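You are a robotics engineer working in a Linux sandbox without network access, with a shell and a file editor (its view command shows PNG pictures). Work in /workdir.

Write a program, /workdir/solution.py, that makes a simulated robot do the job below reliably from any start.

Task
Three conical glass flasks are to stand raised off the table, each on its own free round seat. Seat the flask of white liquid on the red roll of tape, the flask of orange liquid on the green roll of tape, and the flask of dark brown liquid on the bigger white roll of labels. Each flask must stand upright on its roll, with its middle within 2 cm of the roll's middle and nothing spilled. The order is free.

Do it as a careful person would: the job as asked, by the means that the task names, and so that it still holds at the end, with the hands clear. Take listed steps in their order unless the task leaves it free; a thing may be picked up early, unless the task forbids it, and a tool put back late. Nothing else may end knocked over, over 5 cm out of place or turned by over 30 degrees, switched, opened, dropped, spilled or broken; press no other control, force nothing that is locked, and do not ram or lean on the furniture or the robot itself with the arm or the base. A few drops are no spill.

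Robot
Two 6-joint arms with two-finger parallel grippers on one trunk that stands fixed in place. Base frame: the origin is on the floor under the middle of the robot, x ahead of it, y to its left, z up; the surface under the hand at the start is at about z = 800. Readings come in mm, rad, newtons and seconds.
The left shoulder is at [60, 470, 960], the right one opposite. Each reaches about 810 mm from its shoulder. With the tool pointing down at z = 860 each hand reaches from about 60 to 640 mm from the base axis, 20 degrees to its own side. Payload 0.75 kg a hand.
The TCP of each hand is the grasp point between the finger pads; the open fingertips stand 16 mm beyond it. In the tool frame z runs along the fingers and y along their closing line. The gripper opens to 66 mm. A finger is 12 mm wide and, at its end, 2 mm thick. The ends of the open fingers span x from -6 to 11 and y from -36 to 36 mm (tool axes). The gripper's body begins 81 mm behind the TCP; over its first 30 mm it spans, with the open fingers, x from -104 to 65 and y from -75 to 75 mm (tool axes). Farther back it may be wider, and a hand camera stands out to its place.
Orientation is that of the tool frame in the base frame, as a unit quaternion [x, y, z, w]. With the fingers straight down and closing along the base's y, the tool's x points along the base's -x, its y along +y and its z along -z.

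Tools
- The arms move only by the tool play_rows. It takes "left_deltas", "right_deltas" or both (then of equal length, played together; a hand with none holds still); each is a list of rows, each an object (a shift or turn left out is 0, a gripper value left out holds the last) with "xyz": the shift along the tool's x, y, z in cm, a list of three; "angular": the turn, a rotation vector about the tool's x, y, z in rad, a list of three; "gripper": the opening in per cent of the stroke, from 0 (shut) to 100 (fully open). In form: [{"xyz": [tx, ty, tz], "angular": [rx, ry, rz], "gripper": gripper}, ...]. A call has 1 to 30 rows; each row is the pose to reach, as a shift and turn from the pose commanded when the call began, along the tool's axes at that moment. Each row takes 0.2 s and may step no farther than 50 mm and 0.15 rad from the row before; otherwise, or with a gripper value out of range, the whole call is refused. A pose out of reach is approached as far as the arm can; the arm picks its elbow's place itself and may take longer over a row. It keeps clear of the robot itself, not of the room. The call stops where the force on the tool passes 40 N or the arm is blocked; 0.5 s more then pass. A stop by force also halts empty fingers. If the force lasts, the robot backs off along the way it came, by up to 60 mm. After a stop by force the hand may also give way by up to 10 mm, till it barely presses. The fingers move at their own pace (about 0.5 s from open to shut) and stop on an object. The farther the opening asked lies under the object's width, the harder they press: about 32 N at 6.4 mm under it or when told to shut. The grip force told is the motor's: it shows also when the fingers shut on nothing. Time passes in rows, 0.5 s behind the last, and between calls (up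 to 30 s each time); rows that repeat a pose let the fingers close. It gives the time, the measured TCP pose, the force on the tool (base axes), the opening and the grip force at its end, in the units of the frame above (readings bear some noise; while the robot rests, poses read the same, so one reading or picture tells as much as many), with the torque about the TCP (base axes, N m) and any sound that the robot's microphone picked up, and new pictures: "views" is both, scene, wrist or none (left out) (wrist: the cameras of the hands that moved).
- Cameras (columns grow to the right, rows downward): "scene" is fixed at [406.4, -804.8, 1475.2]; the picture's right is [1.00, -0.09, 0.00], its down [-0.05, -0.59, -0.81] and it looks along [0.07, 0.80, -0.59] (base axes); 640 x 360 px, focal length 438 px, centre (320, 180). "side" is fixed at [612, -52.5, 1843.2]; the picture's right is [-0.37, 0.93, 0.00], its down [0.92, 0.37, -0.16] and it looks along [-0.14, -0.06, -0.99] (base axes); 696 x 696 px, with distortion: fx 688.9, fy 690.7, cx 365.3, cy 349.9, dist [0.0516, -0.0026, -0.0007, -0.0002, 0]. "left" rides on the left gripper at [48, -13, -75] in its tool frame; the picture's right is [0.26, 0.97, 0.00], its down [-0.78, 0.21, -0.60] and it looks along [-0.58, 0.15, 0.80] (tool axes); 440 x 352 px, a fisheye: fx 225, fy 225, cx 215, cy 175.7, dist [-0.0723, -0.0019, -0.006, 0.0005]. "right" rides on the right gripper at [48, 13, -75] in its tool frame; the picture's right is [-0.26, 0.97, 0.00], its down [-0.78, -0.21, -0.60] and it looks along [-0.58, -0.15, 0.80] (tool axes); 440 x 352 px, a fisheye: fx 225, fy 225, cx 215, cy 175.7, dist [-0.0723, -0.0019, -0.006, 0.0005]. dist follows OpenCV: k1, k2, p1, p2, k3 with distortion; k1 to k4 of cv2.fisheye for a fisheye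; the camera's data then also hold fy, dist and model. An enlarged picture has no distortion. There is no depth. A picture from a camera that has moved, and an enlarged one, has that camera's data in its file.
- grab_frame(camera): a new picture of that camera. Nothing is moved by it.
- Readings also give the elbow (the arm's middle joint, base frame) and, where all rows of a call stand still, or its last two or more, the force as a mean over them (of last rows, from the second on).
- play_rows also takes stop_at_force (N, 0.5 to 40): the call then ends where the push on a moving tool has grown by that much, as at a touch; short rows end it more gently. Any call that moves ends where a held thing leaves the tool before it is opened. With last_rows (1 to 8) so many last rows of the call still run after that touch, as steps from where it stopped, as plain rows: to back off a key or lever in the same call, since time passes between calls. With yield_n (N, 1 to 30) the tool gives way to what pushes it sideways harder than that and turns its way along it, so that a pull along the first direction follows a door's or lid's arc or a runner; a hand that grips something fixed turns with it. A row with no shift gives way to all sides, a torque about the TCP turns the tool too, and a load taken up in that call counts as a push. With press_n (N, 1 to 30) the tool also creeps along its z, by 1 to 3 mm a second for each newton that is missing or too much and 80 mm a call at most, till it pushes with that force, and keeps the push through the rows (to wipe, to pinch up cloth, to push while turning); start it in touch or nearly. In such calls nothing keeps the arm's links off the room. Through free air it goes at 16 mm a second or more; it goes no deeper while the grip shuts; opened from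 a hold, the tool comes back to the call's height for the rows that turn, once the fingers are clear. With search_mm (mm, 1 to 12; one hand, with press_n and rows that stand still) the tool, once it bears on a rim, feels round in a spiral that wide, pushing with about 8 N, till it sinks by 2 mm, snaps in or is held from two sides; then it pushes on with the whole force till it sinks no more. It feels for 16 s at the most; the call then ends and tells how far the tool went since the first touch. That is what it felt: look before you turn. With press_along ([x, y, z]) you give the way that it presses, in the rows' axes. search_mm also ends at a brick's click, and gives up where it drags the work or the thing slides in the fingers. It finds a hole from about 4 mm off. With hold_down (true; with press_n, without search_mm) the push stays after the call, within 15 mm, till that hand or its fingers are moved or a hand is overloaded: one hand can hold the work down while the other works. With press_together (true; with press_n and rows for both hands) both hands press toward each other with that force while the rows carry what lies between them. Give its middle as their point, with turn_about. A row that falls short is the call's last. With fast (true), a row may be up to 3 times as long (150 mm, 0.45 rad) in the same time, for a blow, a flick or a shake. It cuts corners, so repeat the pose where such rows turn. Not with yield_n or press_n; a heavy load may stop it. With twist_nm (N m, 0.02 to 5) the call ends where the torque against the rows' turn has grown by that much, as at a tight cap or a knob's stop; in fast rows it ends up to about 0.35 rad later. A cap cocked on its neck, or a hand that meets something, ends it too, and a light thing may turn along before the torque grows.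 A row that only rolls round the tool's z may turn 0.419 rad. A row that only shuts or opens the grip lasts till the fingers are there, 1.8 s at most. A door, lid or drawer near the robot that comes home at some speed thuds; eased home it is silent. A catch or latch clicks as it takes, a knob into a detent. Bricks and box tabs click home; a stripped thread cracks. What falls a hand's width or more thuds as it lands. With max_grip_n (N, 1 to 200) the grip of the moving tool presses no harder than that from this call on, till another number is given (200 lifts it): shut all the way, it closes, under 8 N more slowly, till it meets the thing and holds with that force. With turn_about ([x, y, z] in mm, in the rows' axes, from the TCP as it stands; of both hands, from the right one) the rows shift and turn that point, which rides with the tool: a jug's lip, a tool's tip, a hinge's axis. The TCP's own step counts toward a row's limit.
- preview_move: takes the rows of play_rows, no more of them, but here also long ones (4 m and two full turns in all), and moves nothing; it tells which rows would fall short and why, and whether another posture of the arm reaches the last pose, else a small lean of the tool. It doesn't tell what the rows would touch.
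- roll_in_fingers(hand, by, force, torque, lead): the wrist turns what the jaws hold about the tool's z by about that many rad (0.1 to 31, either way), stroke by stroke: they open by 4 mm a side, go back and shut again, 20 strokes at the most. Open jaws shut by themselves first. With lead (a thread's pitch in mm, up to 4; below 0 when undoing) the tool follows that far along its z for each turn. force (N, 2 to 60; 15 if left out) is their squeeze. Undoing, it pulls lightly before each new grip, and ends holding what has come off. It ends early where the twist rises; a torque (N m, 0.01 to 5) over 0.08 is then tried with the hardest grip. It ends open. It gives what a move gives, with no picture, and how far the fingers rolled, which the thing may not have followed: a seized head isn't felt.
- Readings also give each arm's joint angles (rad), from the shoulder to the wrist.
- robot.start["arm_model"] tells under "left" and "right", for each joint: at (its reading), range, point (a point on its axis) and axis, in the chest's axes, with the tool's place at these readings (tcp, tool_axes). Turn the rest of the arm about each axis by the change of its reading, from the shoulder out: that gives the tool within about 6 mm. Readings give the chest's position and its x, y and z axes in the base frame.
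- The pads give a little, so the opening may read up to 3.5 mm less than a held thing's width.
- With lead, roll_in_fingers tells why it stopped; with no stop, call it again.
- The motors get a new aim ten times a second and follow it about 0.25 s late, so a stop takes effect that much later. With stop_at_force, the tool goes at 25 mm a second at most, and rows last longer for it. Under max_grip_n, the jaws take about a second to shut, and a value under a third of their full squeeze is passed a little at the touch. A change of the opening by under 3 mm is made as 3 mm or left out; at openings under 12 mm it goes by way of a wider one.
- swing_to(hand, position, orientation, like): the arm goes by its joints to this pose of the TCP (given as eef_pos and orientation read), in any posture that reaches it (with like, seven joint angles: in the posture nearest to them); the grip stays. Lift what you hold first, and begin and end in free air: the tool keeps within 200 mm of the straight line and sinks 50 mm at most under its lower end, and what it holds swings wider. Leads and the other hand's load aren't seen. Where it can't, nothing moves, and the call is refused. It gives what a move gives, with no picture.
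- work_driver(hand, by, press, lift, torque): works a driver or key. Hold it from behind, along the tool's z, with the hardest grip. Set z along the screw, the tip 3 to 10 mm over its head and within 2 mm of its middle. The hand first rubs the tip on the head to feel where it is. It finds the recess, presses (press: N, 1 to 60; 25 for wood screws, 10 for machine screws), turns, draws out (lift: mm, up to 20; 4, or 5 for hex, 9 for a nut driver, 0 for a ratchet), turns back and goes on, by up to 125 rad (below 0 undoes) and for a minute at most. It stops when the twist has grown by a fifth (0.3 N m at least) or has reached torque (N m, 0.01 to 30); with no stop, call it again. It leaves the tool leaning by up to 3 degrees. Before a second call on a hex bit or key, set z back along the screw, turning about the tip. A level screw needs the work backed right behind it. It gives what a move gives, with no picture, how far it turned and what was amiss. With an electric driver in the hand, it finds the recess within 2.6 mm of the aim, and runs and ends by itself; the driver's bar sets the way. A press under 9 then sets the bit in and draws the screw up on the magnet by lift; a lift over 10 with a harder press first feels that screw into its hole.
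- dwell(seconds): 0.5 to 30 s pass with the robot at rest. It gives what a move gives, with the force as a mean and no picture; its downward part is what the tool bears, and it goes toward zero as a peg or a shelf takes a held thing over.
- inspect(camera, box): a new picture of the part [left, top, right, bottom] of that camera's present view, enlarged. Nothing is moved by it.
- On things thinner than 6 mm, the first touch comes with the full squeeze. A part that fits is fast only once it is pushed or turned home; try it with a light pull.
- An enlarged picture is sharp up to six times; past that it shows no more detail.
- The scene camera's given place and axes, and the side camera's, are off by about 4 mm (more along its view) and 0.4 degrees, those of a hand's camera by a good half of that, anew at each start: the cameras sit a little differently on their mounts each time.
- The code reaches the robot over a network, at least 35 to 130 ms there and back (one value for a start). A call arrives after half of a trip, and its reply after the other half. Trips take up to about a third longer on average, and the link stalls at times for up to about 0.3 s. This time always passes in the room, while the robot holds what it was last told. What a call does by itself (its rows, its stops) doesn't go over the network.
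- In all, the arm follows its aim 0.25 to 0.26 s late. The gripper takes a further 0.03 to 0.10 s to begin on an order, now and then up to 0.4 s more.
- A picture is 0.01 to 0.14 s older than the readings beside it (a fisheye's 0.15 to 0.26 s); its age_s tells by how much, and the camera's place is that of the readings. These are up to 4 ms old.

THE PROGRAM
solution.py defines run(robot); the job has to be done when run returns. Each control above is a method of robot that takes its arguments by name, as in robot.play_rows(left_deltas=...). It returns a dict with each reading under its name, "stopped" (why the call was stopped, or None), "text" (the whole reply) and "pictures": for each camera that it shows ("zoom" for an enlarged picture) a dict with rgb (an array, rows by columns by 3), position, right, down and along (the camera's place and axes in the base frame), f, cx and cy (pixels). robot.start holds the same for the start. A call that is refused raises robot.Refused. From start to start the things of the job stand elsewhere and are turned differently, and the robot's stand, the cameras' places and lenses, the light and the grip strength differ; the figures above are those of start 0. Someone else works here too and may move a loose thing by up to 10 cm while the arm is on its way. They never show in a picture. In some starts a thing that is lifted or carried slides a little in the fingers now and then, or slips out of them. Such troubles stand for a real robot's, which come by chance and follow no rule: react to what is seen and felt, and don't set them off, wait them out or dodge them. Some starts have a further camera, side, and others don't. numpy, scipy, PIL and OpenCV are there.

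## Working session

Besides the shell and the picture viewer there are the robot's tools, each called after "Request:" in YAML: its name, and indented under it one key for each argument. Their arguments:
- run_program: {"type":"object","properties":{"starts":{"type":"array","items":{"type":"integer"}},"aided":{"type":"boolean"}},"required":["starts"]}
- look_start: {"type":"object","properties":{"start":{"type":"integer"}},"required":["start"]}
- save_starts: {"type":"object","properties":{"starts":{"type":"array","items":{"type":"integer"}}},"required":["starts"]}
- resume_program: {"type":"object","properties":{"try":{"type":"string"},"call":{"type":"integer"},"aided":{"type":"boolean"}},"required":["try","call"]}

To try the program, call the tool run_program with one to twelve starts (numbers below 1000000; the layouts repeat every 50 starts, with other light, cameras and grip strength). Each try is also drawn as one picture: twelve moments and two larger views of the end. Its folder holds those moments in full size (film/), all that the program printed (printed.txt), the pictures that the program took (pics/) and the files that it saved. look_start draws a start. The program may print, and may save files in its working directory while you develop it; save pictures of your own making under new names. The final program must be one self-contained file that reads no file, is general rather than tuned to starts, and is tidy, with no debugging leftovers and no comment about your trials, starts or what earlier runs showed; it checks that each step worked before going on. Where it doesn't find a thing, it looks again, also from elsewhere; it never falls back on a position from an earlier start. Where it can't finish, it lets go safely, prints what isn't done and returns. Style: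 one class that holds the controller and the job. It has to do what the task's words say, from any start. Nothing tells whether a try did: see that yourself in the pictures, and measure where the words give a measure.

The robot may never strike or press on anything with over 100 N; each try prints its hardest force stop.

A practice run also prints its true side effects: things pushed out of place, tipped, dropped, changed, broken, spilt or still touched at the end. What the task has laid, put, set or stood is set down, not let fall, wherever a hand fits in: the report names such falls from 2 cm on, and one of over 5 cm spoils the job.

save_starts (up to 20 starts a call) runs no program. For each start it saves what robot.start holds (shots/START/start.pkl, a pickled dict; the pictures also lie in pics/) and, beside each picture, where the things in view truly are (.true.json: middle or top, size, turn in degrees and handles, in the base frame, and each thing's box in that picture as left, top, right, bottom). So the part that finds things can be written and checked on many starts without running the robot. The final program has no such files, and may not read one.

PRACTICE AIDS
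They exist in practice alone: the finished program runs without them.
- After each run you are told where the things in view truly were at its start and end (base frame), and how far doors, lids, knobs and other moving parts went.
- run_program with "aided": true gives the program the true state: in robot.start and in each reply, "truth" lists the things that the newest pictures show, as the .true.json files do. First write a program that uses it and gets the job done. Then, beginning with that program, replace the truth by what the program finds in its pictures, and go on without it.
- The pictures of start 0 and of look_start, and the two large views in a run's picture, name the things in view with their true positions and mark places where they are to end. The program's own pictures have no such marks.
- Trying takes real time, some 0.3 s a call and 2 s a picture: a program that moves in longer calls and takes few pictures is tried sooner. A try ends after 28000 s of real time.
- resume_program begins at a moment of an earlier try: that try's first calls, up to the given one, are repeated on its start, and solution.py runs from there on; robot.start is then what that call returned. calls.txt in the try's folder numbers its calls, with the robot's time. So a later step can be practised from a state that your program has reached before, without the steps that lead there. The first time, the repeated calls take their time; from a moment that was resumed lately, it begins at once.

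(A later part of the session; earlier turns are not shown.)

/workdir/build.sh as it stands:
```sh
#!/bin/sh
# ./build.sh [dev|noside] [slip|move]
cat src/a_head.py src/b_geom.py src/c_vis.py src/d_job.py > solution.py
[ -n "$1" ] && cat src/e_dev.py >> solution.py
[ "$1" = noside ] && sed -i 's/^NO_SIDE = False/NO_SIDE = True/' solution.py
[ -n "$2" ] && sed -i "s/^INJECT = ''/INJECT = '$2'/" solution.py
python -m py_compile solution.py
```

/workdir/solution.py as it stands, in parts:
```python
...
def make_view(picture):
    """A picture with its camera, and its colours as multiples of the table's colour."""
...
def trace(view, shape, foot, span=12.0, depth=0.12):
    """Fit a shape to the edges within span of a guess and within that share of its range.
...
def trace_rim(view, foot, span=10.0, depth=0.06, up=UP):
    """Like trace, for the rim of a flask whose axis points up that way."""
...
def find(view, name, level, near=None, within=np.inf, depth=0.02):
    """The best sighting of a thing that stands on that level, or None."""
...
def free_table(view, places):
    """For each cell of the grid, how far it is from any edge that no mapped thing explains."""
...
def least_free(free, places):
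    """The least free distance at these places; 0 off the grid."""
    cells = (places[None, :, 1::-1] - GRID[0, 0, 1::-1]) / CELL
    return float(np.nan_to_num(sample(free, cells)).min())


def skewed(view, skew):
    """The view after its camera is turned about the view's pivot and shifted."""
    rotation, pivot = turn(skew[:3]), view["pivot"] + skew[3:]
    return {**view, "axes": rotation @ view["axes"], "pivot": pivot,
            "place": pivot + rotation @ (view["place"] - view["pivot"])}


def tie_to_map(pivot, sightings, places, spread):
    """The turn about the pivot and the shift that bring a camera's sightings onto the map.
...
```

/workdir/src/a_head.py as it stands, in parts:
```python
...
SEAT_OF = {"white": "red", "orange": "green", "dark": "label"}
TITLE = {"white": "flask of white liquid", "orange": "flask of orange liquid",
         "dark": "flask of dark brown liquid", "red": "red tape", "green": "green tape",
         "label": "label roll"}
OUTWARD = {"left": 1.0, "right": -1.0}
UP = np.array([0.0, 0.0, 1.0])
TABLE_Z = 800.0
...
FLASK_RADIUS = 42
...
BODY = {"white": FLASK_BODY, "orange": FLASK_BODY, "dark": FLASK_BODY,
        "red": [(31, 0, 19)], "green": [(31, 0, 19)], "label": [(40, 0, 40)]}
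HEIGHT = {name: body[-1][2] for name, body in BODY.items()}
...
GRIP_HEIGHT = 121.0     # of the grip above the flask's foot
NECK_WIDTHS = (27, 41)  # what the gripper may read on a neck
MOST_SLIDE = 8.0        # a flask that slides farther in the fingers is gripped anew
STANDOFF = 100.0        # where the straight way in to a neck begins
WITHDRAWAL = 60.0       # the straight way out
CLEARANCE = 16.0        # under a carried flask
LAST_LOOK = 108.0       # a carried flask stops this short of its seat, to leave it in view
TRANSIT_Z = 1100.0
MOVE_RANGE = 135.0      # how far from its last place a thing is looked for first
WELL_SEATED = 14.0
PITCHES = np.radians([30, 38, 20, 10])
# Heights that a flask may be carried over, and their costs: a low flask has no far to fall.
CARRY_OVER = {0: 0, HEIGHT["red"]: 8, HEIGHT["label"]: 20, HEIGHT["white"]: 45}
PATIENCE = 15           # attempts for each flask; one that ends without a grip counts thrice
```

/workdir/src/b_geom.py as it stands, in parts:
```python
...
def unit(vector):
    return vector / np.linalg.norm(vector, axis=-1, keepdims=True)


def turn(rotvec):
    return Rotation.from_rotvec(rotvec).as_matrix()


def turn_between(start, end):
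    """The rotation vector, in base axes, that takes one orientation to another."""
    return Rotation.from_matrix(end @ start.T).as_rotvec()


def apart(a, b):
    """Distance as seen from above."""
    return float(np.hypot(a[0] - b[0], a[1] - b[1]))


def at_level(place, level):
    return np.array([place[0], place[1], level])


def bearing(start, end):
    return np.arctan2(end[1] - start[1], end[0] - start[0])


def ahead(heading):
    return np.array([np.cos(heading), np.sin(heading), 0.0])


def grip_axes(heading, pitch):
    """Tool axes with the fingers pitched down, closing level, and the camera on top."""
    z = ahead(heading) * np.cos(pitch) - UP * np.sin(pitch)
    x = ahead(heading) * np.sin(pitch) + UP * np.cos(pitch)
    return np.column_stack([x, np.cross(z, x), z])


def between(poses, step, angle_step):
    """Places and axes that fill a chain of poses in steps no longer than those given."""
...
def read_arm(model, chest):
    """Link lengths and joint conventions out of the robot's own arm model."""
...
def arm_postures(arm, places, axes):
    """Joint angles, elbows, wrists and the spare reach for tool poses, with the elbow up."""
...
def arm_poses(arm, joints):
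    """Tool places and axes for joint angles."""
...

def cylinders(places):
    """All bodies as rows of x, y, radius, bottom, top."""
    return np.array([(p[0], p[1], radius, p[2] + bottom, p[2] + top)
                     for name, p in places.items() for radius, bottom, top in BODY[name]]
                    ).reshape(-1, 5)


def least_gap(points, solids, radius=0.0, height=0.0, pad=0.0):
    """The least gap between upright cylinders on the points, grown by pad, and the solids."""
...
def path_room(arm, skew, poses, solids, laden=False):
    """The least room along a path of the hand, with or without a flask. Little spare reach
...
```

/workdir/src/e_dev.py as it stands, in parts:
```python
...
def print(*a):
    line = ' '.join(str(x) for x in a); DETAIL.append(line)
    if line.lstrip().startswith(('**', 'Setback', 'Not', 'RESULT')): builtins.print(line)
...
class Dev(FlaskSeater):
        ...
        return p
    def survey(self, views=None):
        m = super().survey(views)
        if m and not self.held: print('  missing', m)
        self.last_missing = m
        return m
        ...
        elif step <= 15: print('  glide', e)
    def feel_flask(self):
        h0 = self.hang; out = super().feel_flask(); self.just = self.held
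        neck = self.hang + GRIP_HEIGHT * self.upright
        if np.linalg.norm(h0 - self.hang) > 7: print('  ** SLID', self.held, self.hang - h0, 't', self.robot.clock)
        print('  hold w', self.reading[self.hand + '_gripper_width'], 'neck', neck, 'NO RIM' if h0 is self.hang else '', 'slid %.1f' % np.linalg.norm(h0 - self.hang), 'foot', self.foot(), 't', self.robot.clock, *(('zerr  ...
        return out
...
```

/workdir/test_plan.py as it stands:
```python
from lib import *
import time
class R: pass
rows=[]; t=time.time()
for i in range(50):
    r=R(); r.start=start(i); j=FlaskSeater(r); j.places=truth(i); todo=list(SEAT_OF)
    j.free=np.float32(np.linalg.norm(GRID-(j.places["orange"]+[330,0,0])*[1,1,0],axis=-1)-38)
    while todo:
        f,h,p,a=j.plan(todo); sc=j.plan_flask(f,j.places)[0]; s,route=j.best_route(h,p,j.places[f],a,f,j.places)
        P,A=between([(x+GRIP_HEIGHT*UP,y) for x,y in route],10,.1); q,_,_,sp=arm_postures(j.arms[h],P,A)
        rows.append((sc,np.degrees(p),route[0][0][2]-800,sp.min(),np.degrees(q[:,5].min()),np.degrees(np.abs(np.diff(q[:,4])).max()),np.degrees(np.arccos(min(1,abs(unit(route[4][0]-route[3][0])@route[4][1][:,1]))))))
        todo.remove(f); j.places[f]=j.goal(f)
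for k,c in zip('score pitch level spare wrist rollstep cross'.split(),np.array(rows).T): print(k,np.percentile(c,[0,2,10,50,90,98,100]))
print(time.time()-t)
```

```bash
cd /workdir; cat > src/d_job.py <<'E'


# ---------------------------------------------------------------- controller and job

class FlaskSeater:
    """Works with one hand at a time. A step that goes wrong raises RuntimeError."""

    def __init__(self, robot):
        self.robot = robot
        self.reading = robot.start
        chest = np.array(robot.start["chest position"])
        self.arms = {hand: read_arm(robot.start["arm_model"][hand], chest) for hand in OUTWARD}
        self.fixed = [camera for camera in ("side", "scene") if camera in robot.start["pictures"]]
        # The turn and shift from what each hand or fixed camera reports to the map.
        self.skew = {camera: np.zeros(6) for camera in [*OUTWARD, *self.fixed]}
        # How far each joint's aim has to run ahead of it, going down and going up.
        self.slack = {hand: np.zeros((2, 7)) for hand in OUTWARD}
        # The map: where the flasks and rolls stand, and how far the table is free of the rest.
        self.places, self.free = {}, None
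        self.hand = self.aim = None
        # The flask in the hand, its foot and axis in the tool frame, and the way it came.
        self.held = self.hang = self.upright = self.trail = None
        # The flasks that were lowered onto their seats and felt to rest there.
        self.rested = set()

    # ------------------------------------------------------------ moving

    def read_pose(self):
        return (np.array(self.reading[self.hand + "_eef_pos"]),
                Rotation.from_quat(self.reading[self.hand + "_orientation"]).as_matrix())

    def pose(self):
        """The hand's pose on the map."""
        (place, axes), skew = self.read_pose(), self.skew[self.hand]
        return place + skew[3:], turn(skew[:3]) @ axes

    def lead(self):
        """How far the joints' aims lie ahead of the joints."""
        places, axes = zip(self.read_pose(), self.aim)
        joints = arm_postures(self.arms[self.hand], np.array(places), np.array(axes))[0]
        return np.diff(np.unwrap(joints, axis=0), axis=0)[0]

    def swing(self, place, axes):
        like = arm_postures(self.arms[self.hand], place[None], axes[None])[0][0]
        self.aim = self.read_pose()
        self.reading = self.robot.swing_to(
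            hand=self.hand, position=place.tolist(), like=like.tolist(),
            orientation=Rotation.from_matrix(axes).as_quat().tolist())
        self.aim = self.read_pose() if self.reading["stopped"] else (place, axes)

    def play(self, aims, **extra):
        for first in range(0, len(aims), 30):
            part, (start, frame) = aims[first:first + 30], self.aim
            rows = [{"xyz": (frame.T @ (place - start) / 10).tolist(),
                     "angular": (frame.T @ turn_between(frame, axes)).tolist(), **extra}
                    for place, axes in part]
            self.reading = self.robot.play_rows(**{self.hand + "_deltas": rows})
            if self.reading["stopped"] or "out of reach" in self.reading["text"]:
                self.aim = self.read_pose()
                raise RuntimeError(self.reading["stopped"] or "a pose is out of reach")
            self.aim = part[-1]

    def glide(self, poses, step=15.0):
        """Move through poses on the map, with each joint's aim led by its slack."""
        arm, skew, slack = self.arms[self.hand], self.skew[self.hand], self.slack[self.hand]
        places, axes = between([self.pose(), *poses], step, step / 300)
        joints = arm_postures(arm, places - skew[3:], turn(-skew[:3]) @ axes)[0]
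        joints = np.unwrap(joints, axis=0)
        moves, leads = np.diff(joints, axis=0), [self.lead()]
        down, up = 0.88 * slack + 0.12 * slack[::-1]
        for move in moves:
            leads.append(np.clip(leads[-1], np.where(move > 0.002, up, -np.inf),
                                 np.where(move < -0.002, down, np.inf)))
        aims = zip(*arm_poses(arm, joints[1:] + leads[1:]))
        self.play(list(zip(*between([self.aim, *aims], 48.0, 0.145)))[1:])
        if step <= 15:
            last, lead = moves[-3:].sum(0), self.lead()
            slack[0] = np.where(last < -0.02, lead, np.minimum(slack[0], lead))
            slack[1] = np.where(last > 0.02, lead, np.maximum(slack[1], lead))

    def settle(self, pose, tolerance):
        """Go to a pose on the map, and make up for what the soft joints leave undone."""
        for _ in range(6):
            self.glide([pose])
            if np.linalg.norm(self.pose()[0] - pose[0]) < tolerance:
                return
        if np.linalg.norm(self.pose()[0] - pose[0]) > 10:
            raise RuntimeError("the hand does not get to its place")

    def travel(self, place, axes):
        """Go to above a place, on the level that is clear of all things."""
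        start, start_axes = self.pose()
        self.glide([(at_level(start, max(start[2], TRANSIT_Z)), start_axes),
                    (at_level(place, TRANSIT_Z), axes)], 35.0)

    def grip(self, opening):
        self.play([self.aim] * 2, gripper=opening)

    def park_pose(self):
        side, shoulder = OUTWARD[self.hand], self.arms[self.hand]["shoulder"]
        place = at_level(shoulder + [260, 90 * side, 0], TRANSIT_Z)
        return place, grip_axes(0.6 * side, PITCHES[0])

    def park(self, hand):
        """Take a hand from its starting pose out of the cameras' way."""
        self.hand = hand
        place, axes = self.park_pose()
        self.swing(place + [0, -90 * OUTWARD[hand], 30], self.read_pose()[1])
        self.swing(place, axes)

    def take_up(self, hand):
        """Work with this hand from now on; it starts out parked."""
        self.hand = hand
        self.swing(*self.park_pose())

    # ------------------------------------------------------------ looking

    def view(self, camera):
        view = make_view(self.robot.grab_frame(camera=camera)["pictures"][camera])
        view["pivot"] = self.read_pose()[0] if camera == self.hand else view["place"]
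        return skewed(view, self.skew[camera])

    def fixed_views(self):
        return [self.view(camera) for camera in self.fixed]

    def tie(self, camera, view, sightings, doubt):
        """Correct a camera's skew, which is in doubt by that many mm, by things on the map."""
        sightings = [(name, seen) for name, seen in sightings if seen and seen["support"] > 0.4]
        spread = doubt * np.repeat([1 / 250 if camera == self.hand else 1 / 600, 1.0], 3)
        change, feet = tie_to_map(view["pivot"], sightings, self.places, spread)
        skew = self.skew[camera]
        skew[:3] = Rotation.from_matrix(turn(change[:3]) @ turn(skew[:3])).as_rotvec()
        skew[3:] += change[3:]
        return skewed(view, change), feet

    def spot(self, views, name, level, near, within):
        """Put a thing on the map if one of the views shows it there."""
        sightings = [seen for view in views if (seen := find(view, name, level, near, within))]
        if sightings:
            self.places[name] = max(sightings, key=lambda seen: (
                seen["merit"] - 2 * seen["ray"][2]
                + 2 * (near is not None and apart(seen["place"], near) < 15)))["place"]
        return bool(sightings)

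    def seat_top(self, flask, places=None):
        seat = SEAT_OF[flask]
        return (places or self.places)[seat] + HEIGHT[seat] * UP

    def survey(self, views):
        """Bring the map up to date; gives the things that are missing in the views."""
        missing = {name for name in BODY if name != self.held
                   and not self.spot(views, name, TABLE_Z, self.places.get(name), MOVE_RANGE)}
        for flask, seat in SEAT_OF.items():
            if flask == self.held or seat not in self.places:
                continue
            # A flask stands on its seat if it hides it, or has no room on the table there.
            top = self.seat_top(flask)
            if {flask, seat} & missing or apart(self.places[flask], top) < FLASK_RADIUS + 23:
                if self.spot(views, flask, top[2], top, 40):
                    missing -= {flask, seat}
        return missing

    def moved_since(self, places):
        return [name for name, place in places.items() if apart(self.places[name], place) > 12]

    def tie_fixed_cameras(self):
        for camera, view in zip(self.fixed, self.fixed_views()):
            sightings = [(name, find(view, name, TABLE_Z)) for name in self.places]
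            self.survey([self.tie(camera, view, sightings, 6.0)[0]])

    def look(self, doubt):
        """Tie the hand to the map by its camera; gives the view and the feet that it shows."""
        view = self.view(self.hand)
        covered = [SEAT_OF[name] for name, place in self.places.items() if place[2] > TABLE_Z]
        ranges = {name: np.linalg.norm(place - view["place"])
                  for name, place in self.places.items() if name not in covered}
        sightings = [(name, find(view, name, self.places[name][2], self.places[name],
                                 15 + doubt * (1 + distance / 150), 0.04 + doubt / 150))
                     for name, distance in ranges.items()]
        view, feet = self.tie(self.hand, view, sightings, doubt)
        sightings = [(name, trace(view, name, foot, 4.0, 0.04)) for name, foot in feet.items()]
        sightings += [(name, trace_rim(view, feet.get(name, self.places[name]), 14.0, 0.1))
                      for name in SEAT_OF if ranges.get(name, np.inf) < 330]
        return self.tie(self.hand, view, sightings, doubt)

    def overlook(self, hand, across):
        self.take_up(hand)
        place = np.array([400.0, across * OUTWARD[hand], TRANSIT_Z])
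        heading = bearing(self.arms[hand]["shoulder"], place) + 0.7 * OUTWARD[hand]
        self.travel(place, grip_axes(heading, PITCHES[0]))

    def search(self, missing):
        """Look with the hand cameras from several places; gives what stays missing."""
        for across, hand in itertools.product((0, 250), OUTWARD):
            if not missing:
                break
            if self.attempt(self.overlook, hand, across):
                missing = missing & self.survey([self.look(15.0)[0]])
            self.clear()
        return missing

    # ------------------------------------------------------------ planning

    def laden_room(self, hand, route, solids):
        poses = [(foot + GRIP_HEIGHT * UP, axes) for foot, axes in route]
        return path_room(self.arms[hand], self.skew[hand], poses, solids, laden=True)

    def goal(self, flask, places):
        """Where a flask is to stand: in its seat's middle, or a little off to make room."""
        top, shift = self.seat_top(flask, places), np.zeros(3)
        for other, seat in SEAT_OF.items():
            if other != flask and {other, seat} <= places.keys():
                beside, share = (other, 1.0) if places[other][2] > TABLE_Z else (seat, 0.5)
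                lack = max(2 * FLASK_RADIUS + 9 - apart(top, places[beside]), 0)
                shift += share * lack * ahead(bearing(places[beside], top))
        return top + shift * 9 / max(np.linalg.norm(shift), 9)

    def best_axes(self, hand, pitch, foot, solids, back):
        """The heading with most room to hold a flask at that place: its score and the axes."""
        arm, neck, found = self.arms[hand], foot + GRIP_HEIGHT * UP, []
        for offset in np.radians(np.arange(12, 80, 6)):
            axes = grip_axes(bearing(arm["shoulder"], neck) + OUTWARD[hand] * offset, pitch)
            poses = [(neck + CLEARANCE * UP, axes), (neck, axes), (neck - back * axes[:, 2], axes)]
            room = path_room(arm, self.skew[hand], poses, solids)
            found.append((min(room, 35.0) - 6 * abs(offset - 0.6), axes))
        return max(found, key=lambda option: option[0])

    def crossings(self, hand, foot, hover, axes, solids):
        """The places from which a flask can cross onto its seat, each with cost and room.

        Along the closing line is best, for then the fingers keep a slipping flask upright.
        """
        for angle in np.radians(np.arange(0, 360, 15)):
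            edge = hover + LAST_LOOK * ahead(bearing(hover, hover + axes[:, 2]) + angle)
            room = self.laden_room(hand, [(edge, axes), (hover, axes)], solids) + 7
            detour = apart(foot, edge) - apart(foot, hover)
            if room > 9:
                yield edge, 14 * np.cos(angle) ** 2 + 0.04 * detour, min(room, 25)

    def best_route(self, hand, pitch, foot, axes, flask, places):
        """The way of a held flask to beside its seat: its score, and feet with axes."""
        solids, goal = cylinders(places, but=flask), self.goal(flask, places)
        score, end_axes = self.best_axes(hand, pitch, goal, solids, WITHDRAWAL)
        best, mid_axes = (-np.inf, None), turn(turn_between(axes, end_axes) / 2) @ axes
        if score < 3:
            return best
        options = [(cost + toll + 0.06 * abs(bulge), room, edge, height, bulge)
                   for edge, cost, room
                   in self.crossings(hand, foot, goal + CLEARANCE * UP, end_axes, solids)
                   for height, toll in CARRY_OVER.items() for bulge in (0, -50, 50, -100, 100)]
        for cost, room, edge, height, bulge in sorted(options, key=lambda option: option[0]):
            if room - cost <= best[0]:
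                continue
            start, stop = (at_level(end, TABLE_Z + height + CLEARANCE) for end in (foot, edge))
            via = (start + stop) / 2 + bulge * ahead(bearing(start, stop) + np.pi / 2)
            route = [(start, axes), (via, mid_axes), (stop, end_axes), (edge, end_axes)]
            free = least_free(self.free, between([*route, (goal, end_axes)], 10.0, np.inf)[0])
            cost += np.clip(FLASK_RADIUS + 14 - free, 0, 30)
            room = min(room, self.laden_room(hand, route, solids))
            needed = np.clip(self.laden_room(hand, route[:1], solids) - 1, -3, 5)
            if room > needed and room - cost > best[0]:
                best = room - cost, route
        return best[0] + axes_merit(score), best[1]

    def plan_flask(self, flask, places):
        """The best way to take a flask for its seat: score, hand, pitch and axes."""
        solids, foot, plans = cylinders(places, but=flask), places[flask], [(-np.inf,)]
        for rank, pitch in enumerate(PITCHES):
            for hand in OUTWARD:
                score, axes = self.best_axes(hand, pitch, foot, solids, STANDOFF)
                if score > 0:
                    route_score = self.best_route(hand, pitch, foot, axes, flask, places)[0]
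                    plans.append((route_score + axes_merit(score) - rank, hand, pitch, axes))
            if max(plan[0] for plan in plans) > 10:
                break
        return max(plans, key=lambda plan: plan[0])

    def plan(self, flasks):
        """The flask to begin with so that all have most room, and its hand, pitch and axes."""
        plans, orders = {}, []
        for order in itertools.permutations(flasks):
            places, scores = dict(self.places), []
            for index, flask in enumerate(order):
                key = flask, frozenset(order[:index])
                if key not in plans:
                    plans[key] = self.plan_flask(flask, places)
                scores.append(plans[key][0])
                places[flask] = self.goal(flask, places)
            if scores and np.isfinite(scores[0]):
                scores = np.maximum(scores, -99)
                orders.append((scores.min() + 0.3 * scores.sum(), order[0]))
        if not orders:
            return None
        flask = max(orders)[1]
        return (flask, *plans[flask, frozenset()][1:])

    # ------------------------------------------------------------ handling

    def sight_neck(self, flask, planned, doubt):
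        feet = self.look(doubt)[1]
        if flask not in feet or apart(feet[flask], planned) > 15:
            raise RuntimeError(f"the {TITLE[flask]} is not where it was")
        self.places[flask] = feet[flask]
        return feet[flask] + GRIP_HEIGHT * UP

    def pick(self, flask, axes):
        """Close in on the neck in stages, looking before each, and grip it."""
        places, planned = dict(self.places), self.places[flask]
        self.travel(planned - STANDOFF * axes[:, 2], axes)
        for distance, doubt in ((STANDOFF, 15.0), (45.0, 6.0), (0.0, 4.0)):
            if distance:
                self.survey(self.fixed_views())
            if moved := self.moved_since(places):
                raise RuntimeError(f"the {TITLE[moved[0]]} has moved")
            neck = self.sight_neck(flask, planned, doubt)
            self.settle((neck - distance * axes[:, 2], axes), 3.5 + distance / 20)
        for _ in range(3):
            neck = self.sight_neck(flask, planned, 4.0)
            if np.linalg.norm(neck - self.pose()[0]) < 4.5:
                break
            self.settle((neck, axes), 3.0)
        place, axes = self.pose()
        if np.linalg.norm(neck - place) > 8:
            raise RuntimeError("the fingers do not get round the neck")
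        self.rested.discard(flask)
        self.held, self.upright, self.trail = flask, axes.T @ UP, [self.places[flask]]
        self.hang = axes.T @ (self.places[flask] - place) * [1, 0, 1]
        self.grip(0)
        self.check_hold()

    def holds(self):
        width = self.reading[self.hand + "_gripper_width"]
        return self.held is not None and NECK_WIDTHS[0] < width < NECK_WIDTHS[1]

    def foot(self):
        """Where the held flask's foot is."""
        place, axes = self.pose()
        return place + axes @ self.hang

    def holding(self, foot, axes):
        """The hand's pose that puts the held flask's foot there."""
        return foot - axes @ self.hang, axes

    def measure_hold(self):
        """See by its rim how the flask hangs in the fingers; gives how far it has slid down."""
        if not self.holds():
            raise RuntimeError("the fingers do not hold the neck")
        view, (place, axes) = self.view(self.hand), self.pose()
        up = axes @ self.upright
        rim = trace_rim(view, place - (GRIP_HEIGHT + 11) * up, 18.0, 0.3, up)
        if rim and rim["support"] > 0.25:
            self.hang = axes.T @ (rim["foot"] - place)
        return -self.hang @ self.upright - GRIP_HEIGHT

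    def check_hold(self):
        if self.measure_hold() > MOST_SLIDE:
            raise RuntimeError("the flask has slid in the fingers")

    def bring(self, foot, axes, tolerance=6.0):
        self.settle(self.holding(foot, axes), tolerance)
        self.trail.append(foot)
        self.check_hold()

    def watch(self):
        """Bring the map up to date, and correct the hand's skew by the flask that it holds."""
        views, foot = self.fixed_views(), self.foot()
        self.survey(views)
        for view in views:
            seen = find(view, self.held, foot[2], foot, 30)
            if seen and seen["support"] > 0.6:
                self.skew[self.hand][3:] += seen["ray"][2] ** 2 * (seen["place"] - foot)
                return

    def follow(self, route):
        """Bring the flask along a route and over its seat; False if a thing moves meanwhile."""
        places, (edge, axes) = dict(self.places), route[-1]
        for point in route[:-1]:
            self.bring(*point)
            self.watch()
            if self.moved_since(places):
                return False
        hover = self.goal(self.held, self.places) + CLEARANCE * UP
        brink = BODY[SEAT_OF[self.held]][0][0] + FLASK_RADIUS + 9
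        self.settle(self.holding(edge, axes), 6.0)
        self.bring(hover + brink * ahead(bearing(hover, edge)), axes, 4.0)
        self.bring(hover, axes)
        self.watch()
        return not self.moved_since(places)

    def carry(self, flask, pitch):
        """Get the flask over its seat, by a new route whenever needed; gives the hand's axes."""
        for _ in range(4):
            _, route = self.best_route(self.hand, pitch, self.foot(), self.pose()[1],
                                       flask, self.places)
            if route is None:
                raise RuntimeError(f"there is no way to the {TITLE[SEAT_OF[flask]]}")
            if self.follow(route):
                return route[-1][1]
        raise RuntimeError("the things do not stay in place")

    def lower(self, level):
        """Lower the flask in small steps until it is borne, which should be near that level."""
        foot, axes = self.foot(), self.pose()[1]
        if foot[2] > level + 10:
            self.glide([self.holding(at_level(foot, level + 8), axes)])
        free_aim, stalls = self.aim, 0
        while stalls < (2 if self.foot()[2] < level + 6 else 4):
            before = self.foot()[2]
            if before < level - 10:
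                raise RuntimeError("nothing bears the flask")
            self.glide([self.holding(at_level(foot, before - 4), axes)])
            stalls = stalls + 1 if before - self.foot()[2] < 1.2 else 0
            if not stalls:
                free_aim = self.aim
        self.play([free_aim])

    def let_go(self, level):
        if self.held:
            self.places[self.held], self.held = at_level(self.foot(), level), None
        self.grip(100)

    def set_down(self, spot, axes):
        if apart(self.foot(), spot) > 4:
            self.settle(self.holding(spot + CLEARANCE * UP, axes), 4.0)
        self.lower(spot[2])
        self.measure_hold()
        if self.foot()[2] > spot[2] + 12:
            raise RuntimeError("the flask meets something too high")
        self.rested.add(self.held)
        self.let_go(spot[2])

    def put_aside(self):
        """Stand the held flask on the table where it is, or else back along the way it came."""
        self.measure_hold()
        solids, axes = cylinders(self.places, but=self.held), self.pose()[1]
        way, _ = between([(foot, axes) for foot in [self.foot(), *self.trail[::-1]]], 15.0, np.inf)
        level = self.trail[0][2]
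        for index, spot in enumerate(way):
            if least_gap(at_level(spot, TABLE_Z), solids, FLASK_RADIUS, HEIGHT[self.held]) > 12:
                way, level = way[:index + 1], TABLE_Z
                break
        if apart(way[0], way[-1]) > 8:
            height = max(way[:, 2].max(), self.trail[-1][2])
            self.settle(self.holding(at_level(way[0], height), axes), 5.0)
            self.glide([self.holding(at_level(spot, height), axes) for spot in way])
        self.lower(level)
        self.let_go(level)

    def withdraw(self):
        self.let_go(TABLE_Z)
        if self.reading[self.hand + "_gripper_width"] < NECK_WIDTHS[1] + 10:
            raise RuntimeError("the fingers have not opened")
        place, axes = self.pose()
        if place[2] < TRANSIT_Z - 50:
            self.glide([(place - WITHDRAWAL * axes[:, 2], axes)])
        self.travel(*self.park_pose())

    def clear(self):
        """Put down what the hand still holds, and take the hand out of the way."""
        for put_down in (self.put_aside, self.put_aside, lambda: self.lower(TABLE_Z)):
            if self.held:
                self.reading = self.robot.dwell(seconds=0.5)
            if self.holds():
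                self.attempt(put_down)
        for _ in range(3):
            if self.attempt(self.withdraw):
                return

    # ------------------------------------------------------------ the job

    def attempt(self, step, *arguments):
        """Do a step; a setback in it is told and gives False."""
        try:
            step(*arguments)
        except (RuntimeError, ValueError, self.robot.Refused) as trouble:
            print(f"Setback of the {self.hand} hand: {trouble}")
            return False
        return True

    def seat(self, flask, hand, pitch, axes):
        self.take_up(hand)
        self.pick(flask, axes)
        axes = self.carry(flask, pitch)
        self.set_down(self.goal(flask, self.places), axes)

    def unseated(self, missing):
        """The flasks that are not both felt and seen to stand well on their seats."""
        return [flask for flask, seat in SEAT_OF.items()
                if flask not in self.rested or {flask, seat} & missing
                or self.places[flask][2] == TABLE_Z
                or apart(self.places[flask], self.places[seat]) > WELL_SEATED]

    def run(self):
        for hand in OUTWARD:
            self.attempt(self.park, hand)
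        self.tie_fixed_cameras()
        patience = dict.fromkeys(SEAT_OF, PATIENCE)
        while True:
            views = self.fixed_views()
            missing = self.search(self.survey(views))
            self.free = free_table(views[0], self.places)
            undone = self.unseated(missing)
            plan = self.plan([flask for flask in undone
                              if patience[flask] > 0 and not {flask, SEAT_OF[flask]} & missing])
            if plan is None:
                break
            self.trail = None
            self.attempt(self.seat, *plan)
            self.clear()
            patience[plan[0]] -= 1 if self.trail else 3
        for flask in undone:
            print(f"Not done: the {TITLE[flask]} is not seated on the {TITLE[SEAT_OF[flask]]}.")
        if not undone:
            print("All three flasks are seated.")


def run(robot):
    FlaskSeater(robot).run()
E
python - <<'E'
def sub(a,b):
    global s
    assert a in s,a
    s=s.replace(a,b)
s=open('src/b_geom.py').read()
sub('''def cylinders(places):
    """All bodies as rows of x, y, radius, bottom, top."""
    return np.array([(p[0], p[1], radius, p[2] + bottom, p[2] + top)
                     for name, p in places.items() for radius, bottom, top in BODY[name]]
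                    ).reshape(-1, 5)
''','''def cylinders(places, but):
    """All bodies but one as rows of x, y, radius, bottom, top."""
    return np.array([(x, y, radius, z + bottom, z + top)
                     for name, (x, y, z) in places.items() if name != but
                     for radius, bottom, top in BODY[name]]).reshape(-1, 5)
''')
s+='''

def axes_merit(score):
    """What the room round a grip adds to a plan's score; lack of it weighs much."""
    return 0.1 * score - max(15 - score, 0)
'''
open('src/b_geom.py','w').write(s)
s=open('src/a_head.py').read()
sub("a low flask has no far to fall.","a low flask cannot fall far.")
open('src/a_head.py','w').write(s)
s=open('src/e_dev.py').read()
s=s.replace('feel_flask','measure_hold').replace('def survey(self, views=None)','def survey(self, views)')
open('src/e_dev.py','w').write(s)
s=open('test_plan.py').read()
s=s.replace("unit(route[4][0]-route[3][0])@route[4][1][:,1]","unit(j.goal(f,j.places)+16*UP-route[3][0])@route[3][1][:,1]").replace('j.goal(f)','j.goal(f,j.places)')
open('test_plan.py','w').write(s)
E
python test_plan.py; ./build.sh; awk 'length>100' solution.py; python -m pyflakes solution.py 2>&1 | head; wc -l solution.py
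```

```text
score [13.4 20.1 25.8 29.2 31.3 32.1 32.7]
pitch [30. 30. 30. 30. 30. 30. 38.]
level [16. 16. 16. 16. 16. 16. 35.]
spare [ 22.7  34.5  40.1  90.  206.1 234.5 270.6]
wrist [18.1 19.2 26.8 34.7 43.5 44.6 45.8]
rollstep [0.8 1.1 1.3 2.3 3.5 4.1 4.4]
cross [ 0.  15.  15.  15.  30.  60.3 75. ]
35.72952842712402
python3.13: No module named pyflakes
1024 solution.py
```

```bash
cd /workdir; python - <<'E'
def sub(a,b):
    global s
    assert a in s,a
    s=s.replace(a,b)
s=open('src/d_job.py').read()
sub('''            # A flask stands on its seat if it hides it, or has no room on the table there.
            top = self.seat_top(flask)
            if {flask, seat} & missing or apart(self.places[flask], top) < FLASK_RADIUS + 23:
                if self.spot(views, flask, top[2], top, 40):
                    missing -= {flask, seat}
''','''            # A flask may be on its seat if that is hidden, or too near to leave it room.
            top, hidden = self.seat_top(flask), seat in missing
            distance = 80 if flask in missing else apart(self.places[flask], top)
            if distance < (100 if hidden else 65) and self.spot(views, flask, top[2], top, 40):
                missing -= {flask, seat}
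''')
sub('''            distance = 80 if flask in missing else apart(self.places[flask], top)
            if distance < (100 if hidden else 65) and self.spot(views, flask, top[2], top, 40):
''','''            close = apart(self.places.get(flask, top), top) < (100 if hidden else 65)
            if (hidden if flask in missing else close) and self.spot(views, flask, top[2], top, 40):
''')
open('src/d_job.py','w').write(s)
E
./build.sh dev
```

```text
(no output)
```

Request:
run_program:
  starts: [40,41,42,43,44,45,46,47,48,49]
  aided: true

```text
start 40: the program ran to its end; ended at 143 s after 157 calls; force stops 0; side effects: none; picture: runs/015_start40/film.png
truly, at the start (base frame, mm): conical flask middle [420.0, 150.0, 872.0], turned 180.0 degrees; insulating tape middle [614.0, 103.0, 809.0], turned 114.0 degrees; conical flask middle [420.0, 0.0, 872.0], turned 180.0 degrees; insulating tape middle [530.0, -35.0, 809.0], turned 7.0 degrees; conical flask middle [420.0, -150.0, 872.0], turned 180.0 degrees; label roll middle [595.0, -168.0, 820.0], turned 145.0 degrees
truly, at the end (base frame, mm): conical flask middle [615.0, 104.0, 891.0], turned 175.0 degrees; insulating tape middle [614.0, 105.0, 809.0], turned 114.0 degrees; conical flask middle [530.0, -36.0, 891.0], turned 170.0 degrees; insulating tape middle [531.0, -34.0, 809.0], turned 8.0 degrees; conical flask middle [592.0, -168.0, 912.0], turned 168.0 degrees; label roll middle [595.0, -168.0, 820.0], turned 145.0 degrees; cross screwdriver middle [550.0, -500.0, 815.0], turned -170.0 degrees; pliers middle [550.0, -428.0, 808.0], turned -5.0 degrees
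RESULT white: 1 (est 2) z 19 tilt 0; orange: 2 (est 0) z 19 tilt 0; dark: 3 (est 2) z 40 tilt 0; t 142.8

start 41: the program ran to its end; ended at 150 s after 160 calls; force stops 0; side effects: none; picture: runs/015_start41/film.png
truly, at the start (base frame, mm): conical flask middle [470.0, 150.0, 872.0], turned 180.0 degrees; insulating tape middle [598.0, 269.0, 809.0], turned -44.0 degrees; conical flask middle [470.0, 0.0, 872.0], turned 180.0 degrees; insulating tape middle [647.0, -35.0, 809.0], turned 170.0 degrees; conical flask middle [470.0, -150.0, 872.0], turned 180.0 degrees; label roll middle [601.0, -201.0, 820.0], turned -171.0 degrees
truly, at the end (base frame, mm): conical flask middle [600.0, 267.0, 891.0], turned -163.0 degrees; conical flask middle [646.0, -36.0, 891.0], turned -169.0 degrees; insulating tape middle [646.0, -36.0, 809.0], turned 170.0 degrees; conical flask middle [604.0, -200.0, 912.0], turned 169.0 degrees; label roll middle [601.0, -201.0, 820.0], turned -171.0 degrees; cross screwdriver middle [600.0, -500.0, 815.0], turned -170.0 degrees; pliers middle [600.0, -428.0, 808.0], turned -5.0 degrees
RESULT white: 4 (est 2) z 19 tilt 0; orange: 0 (est 1) z 19 tilt 0; dark: 3 (est 4) z 40 tilt 0; t 149.3

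start 42: the program ran to its end; ended at 138 s after 157 calls; force stops 0; side effects: none; picture: runs/015_start42/film.png
truly, at the start (base frame, mm): conical flask middle [420.0, 150.0, 872.0], turned -180.0 degrees; insulating tape middle [561.0, 222.0, 809.0], turned 24.0 degrees; conical flask middle [420.0, 0.0, 872.0], turned -180.0 degrees; insulating tape middle [605.0, 28.0, 809.0], turned -149.0 degrees; conical flask middle [420.0, -150.0, 872.0], turned -180.0 degrees; label roll middle [548.0, -179.0, 820.0], turned 144.0 degrees; pliers middle [550.0, -428.0, 808.0], turned -5.0 degrees
truly, at the end (base frame, mm): conical flask middle [559.0, 226.0, 891.0], turned -165.0 degrees; insulating tape middle [562.0, 224.0, 809.0], turned 23.0 degrees; conical flask middle [600.0, 30.0, 891.0], turned 172.0 degrees; insulating tape middle [607.0, 29.0, 809.0], turned -150.0 degrees; conical flask middle [549.0, -179.0, 912.0], turned 170.0 degrees; label roll middle [548.0, -179.0, 820.0], turned 144.0 degrees; cross screwdriver middle [550.0, -500.0, 815.0], turned -170.0 degrees; pliers middle [550.0, -428.0, 808.0], turned -5.0 degrees
RESULT white: 4 (est 4) z 19 tilt 0; orange: 7 (est 7) z 19 tilt 0; dark: 1 (est 2) z 40 tilt 0; t 138.2

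start 43: the program ran to its end; ended at 138 s after 156 calls; force stops 0; side effects: none; picture: runs/015_start43/film.png
truly, at the start (base frame, mm): conical flask middle [420.0, 100.0, 872.0], turned 180.0 degrees; insulating tape middle [612.0, 91.0, 809.0], turned 118.0 degrees; conical flask middle [420.0, -50.0, 872.0], turned 180.0 degrees; insulating tape middle [517.0, 19.0, 809.0], turned 93.0 degrees; conical flask middle [420.0, -200.0, 872.0], turned 180.0 degrees; label roll middle [656.0, -225.0, 820.0], turned 112.0 degrees
truly, at the end (base frame, mm): conical flask middle [608.0, 91.0, 891.0], turned -178.0 degrees; insulating tape middle [614.0, 89.0, 809.0], turned 118.0 degrees; conical flask middle [517.0, 19.0, 891.0], turned -170.0 degrees; conical flask middle [661.0, -223.0, 912.0], turned 164.0 degrees; label roll middle [656.0, -225.0, 820.0], turned 112.0 degrees; pliers middle [550.0, -478.0, 808.0], turned -5.0 degrees; cross screwdriver middle [550.0, -550.0, 815.0], turned -170.0 degrees
RESULT white: 6 (est 6) z 19 tilt 0; orange: 1 (est 0) z 19 tilt 0; dark: 5 (est 5) z 40 tilt 0; t 137.5

start 44: the program ran to its end; ended at 143 s after 158 calls; force stops 0; side effects: none; picture: runs/015_start44/film.png
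truly, at the start (base frame, mm): conical flask middle [420.0, 50.0, 872.0], turned -180.0 degrees; insulating tape middle [555.0, 153.0, 809.0], turned -111.0 degrees; conical flask middle [420.0, -100.0, 872.0], turned -180.0 degrees; insulating tape middle [613.0, -4.0, 809.0], turned 57.0 degrees; conical flask middle [420.0, -250.0, 872.0], turned -180.0 degrees; label roll middle [706.0, -251.0, 820.0], turned -133.0 degrees; pliers middle [550.0, -528.0, 808.0], turned -5.0 degrees
truly, at the end (base frame, mm): conical flask middle [557.0, 151.0, 891.0], turned -162.0 degrees; insulating tape middle [556.0, 151.0, 809.0], turned -110.0 degrees; conical flask middle [612.0, -1.0, 891.0], turned 180.0 degrees; insulating tape middle [617.0, -6.0, 809.0], turned 56.0 degrees; conical flask middle [704.0, -249.0, 912.0], turned -177.0 degrees; label roll middle [706.0, -251.0, 820.0], turned -133.0 degrees; pliers middle [550.0, -528.0, 808.0], turned -5.0 degrees; sponge middle [450.0, 790.0, 816.0]; cross screwdriver middle [550.0, -600.0, 815.0], turned -170.0 degrees; tongs middle [645.0, 615.0, 815.0], turned -175.0 degrees
RESULT white: 1 (est 3) z 19 tilt 0; orange: 7 (est 4) z 19 tilt 0; dark: 3 (est 3) z 40 tilt 0; t 142.3

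start 45: the program ran to its end; ended at 142 s after 158 calls; force stops 0; side effects: none; picture: runs/015_start45/film.png
truly, at the start (base frame, mm): conical flask middle [420.0, 150.0, 872.0], turned -180.0 degrees; insulating tape middle [523.0, 220.0, 809.0], turned -12.0 degrees; conical flask middle [420.0, 0.0, 872.0], turned -180.0 degrees; insulating tape middle [554.0, -45.0, 809.0], turned 125.0 degrees; conical flask middle [420.0, -150.0, 872.0], turned -180.0 degrees; label roll middle [679.0, -197.0, 820.0], turned 114.0 degrees
truly, at the end (base frame, mm): conical flask middle [523.0, 221.0, 891.0], turned -168.0 degrees; insulating tape middle [524.0, 221.0, 809.0], turned -12.0 degrees; conical flask middle [556.0, -40.0, 891.0], turned 164.0 degrees; insulating tape middle [553.0, -45.0, 809.0], turned 125.0 degrees; conical flask middle [679.0, -196.0, 912.0], turned 175.0 degrees; label roll middle [679.0, -197.0, 820.0], turned 114.0 degrees; cross screwdriver middle [550.0, -500.0, 815.0], turned -170.0 degrees; pliers middle [550.0, -428.0, 808.0], turned -5.0 degrees
RESULT white: 1 (est 1) z 19 tilt 0; orange: 6 (est 4) z 19 tilt 0; dark: 1 (est 1) z 40 tilt 0; t 142.0

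start 46: the program ran to its end; ended at 149 s after 158 calls; force stops 0; side effects: none; picture: runs/015_start46/film.png
truly, at the start (base frame, mm): conical flask middle [420.0, 150.0, 872.0], turned -180.0 degrees; insulating tape middle [635.0, 273.0, 809.0], turned -22.0 degrees; conical flask middle [420.0, 0.0, 872.0], turned -180.0 degrees; insulating tape middle [578.0, -83.0, 809.0], turned 68.0 degrees; conical flask middle [420.0, -150.0, 872.0], turned -180.0 degrees; label roll middle [544.0, -255.0, 820.0], turned -5.0 degrees; pliers middle [550.0, -428.0, 808.0], turned -5.0 degrees
truly, at the end (base frame, mm): conical flask middle [640.0, 270.0, 891.0], turned -157.0 degrees; conical flask middle [575.0, -85.0, 891.0], turned 159.0 degrees; insulating tape middle [578.0, -84.0, 809.0], turned 66.0 degrees; conical flask middle [545.0, -254.0, 912.0], turned 163.0 degrees; label roll middle [544.0, -255.0, 820.0], turned -5.0 degrees; cross screwdriver middle [550.0, -500.0, 815.0], turned -170.0 degrees; pliers middle [550.0, -428.0, 808.0], turned -5.0 degrees
RESULT white: 4 (est 6) z 19 tilt 0; orange: 3 (est 3) z 19 tilt 0; dark: 1 (est 2) z 40 tilt 0; t 148.2

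start 47: the program ran to its end; ended at 133 s after 160 calls; force stops 0; side effects: none; picture: runs/015_start47/film.png
truly, at the start (base frame, mm): conical flask middle [420.0, 50.0, 872.0], turned 180.0 degrees; insulating tape middle [561.0, 192.0, 809.0], turned -84.0 degrees; conical flask middle [420.0, -100.0, 872.0], turned 180.0 degrees; insulating tape middle [637.0, -110.0, 809.0], turned -162.0 degrees; conical flask middle [420.0, -250.0, 872.0], turned 180.0 degrees; label roll middle [563.0, -317.0, 820.0], turned 2.0 degrees
truly, at the end (base frame, mm): conical flask middle [562.0, 193.0, 891.0], turned -162.0 degrees; insulating tape middle [562.0, 192.0, 809.0], turned -83.0 degrees; conical flask middle [635.0, -107.0, 891.0], turned 177.0 degrees; insulating tape middle [639.0, -110.0, 809.0], turned -163.0 degrees; conical flask middle [565.0, -316.0, 912.0], turned 166.0 degrees; label roll middle [563.0, -317.0, 820.0], turned 2.0 degrees; pliers middle [550.0, -528.0, 808.0], turned -5.0 degrees; cross screwdriver middle [550.0, -600.0, 815.0], turned -170.0 degrees; sponge middle [450.0, 790.0, 816.0]
RESULT white: 1 (est 1) z 19 tilt 0; orange: 5 (est 4) z 19 tilt 0; dark: 2 (est 2) z 40 tilt 0; t 133.1

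start 48: the program ran to its end; ended at 137 s after 161 calls; force stops 0; side effects: none; picture: runs/015_start48/film.png
truly, at the start (base frame, mm): conical flask middle [420.0, 150.0, 872.0], turned -180.0 degrees; insulating tape middle [555.0, 197.0, 809.0], turned 169.0 degrees; conical flask middle [420.0, 0.0, 872.0], turned -180.0 degrees; insulating tape middle [643.0, -54.0, 809.0], turned 57.0 degrees; conical flask middle [420.0, -150.0, 872.0], turned -180.0 degrees; label roll middle [577.0, -240.0, 820.0], turned 54.0 degrees
truly, at the end (base frame, mm): conical flask middle [554.0, 196.0, 891.0], turned -168.0 degrees; conical flask middle [646.0, -54.0, 891.0], turned -174.0 degrees; insulating tape middle [642.0, -54.0, 809.0], turned 57.0 degrees; conical flask middle [577.0, -237.0, 912.0], turned 162.0 degrees; label roll middle [577.0, -240.0, 820.0], turned 54.0 degrees; cross screwdriver middle [550.0, -500.0, 815.0], turned -170.0 degrees; pliers middle [550.0, -428.0, 808.0], turned -5.0 degrees
RESULT white: 2 (est 1) z 19 tilt 0; orange: 4 (est 1) z 19 tilt 0; dark: 3 (est 5) z 40 tilt 0; t 136.5

start 49: the program ran to its end; ended at 136 s after 151 calls; force stops 0; side effects: none; picture: runs/015_start49/film.png
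truly, at the start (base frame, mm): conical flask middle [420.0, 150.0, 872.0], turned -180.0 degrees; insulating tape middle [617.0, 223.0, 809.0], turned -80.0 degrees; conical flask middle [420.0, 0.0, 872.0], turned -180.0 degrees; insulating tape middle [522.0, 81.0, 809.0], turned 146.0 degrees; conical flask middle [420.0, -150.0, 872.0], turned -180.0 degrees; label roll middle [626.0, -221.0, 820.0], turned 2.0 degrees; pliers middle [550.0, -428.0, 808.0], turned -5.0 degrees
truly, at the end (base frame, mm): conical flask middle [615.0, 226.0, 891.0], turned -161.0 degrees; conical flask middle [524.0, 78.0, 891.0], turned -167.0 degrees; conical flask middle [628.0, -222.0, 912.0], turned 162.0 degrees; label roll middle [626.0, -221.0, 820.0], turned 2.0 degrees; cross screwdriver middle [550.0, -500.0, 815.0], turned -170.0 degrees; pliers middle [550.0, -428.0, 808.0], turned -5.0 degrees
RESULT white: 6 (est 3) z 19 tilt 0; orange: 1 (est 3) z 19 tilt 0; dark: 2 (est 2) z 40 tilt 0; t 136.2
```

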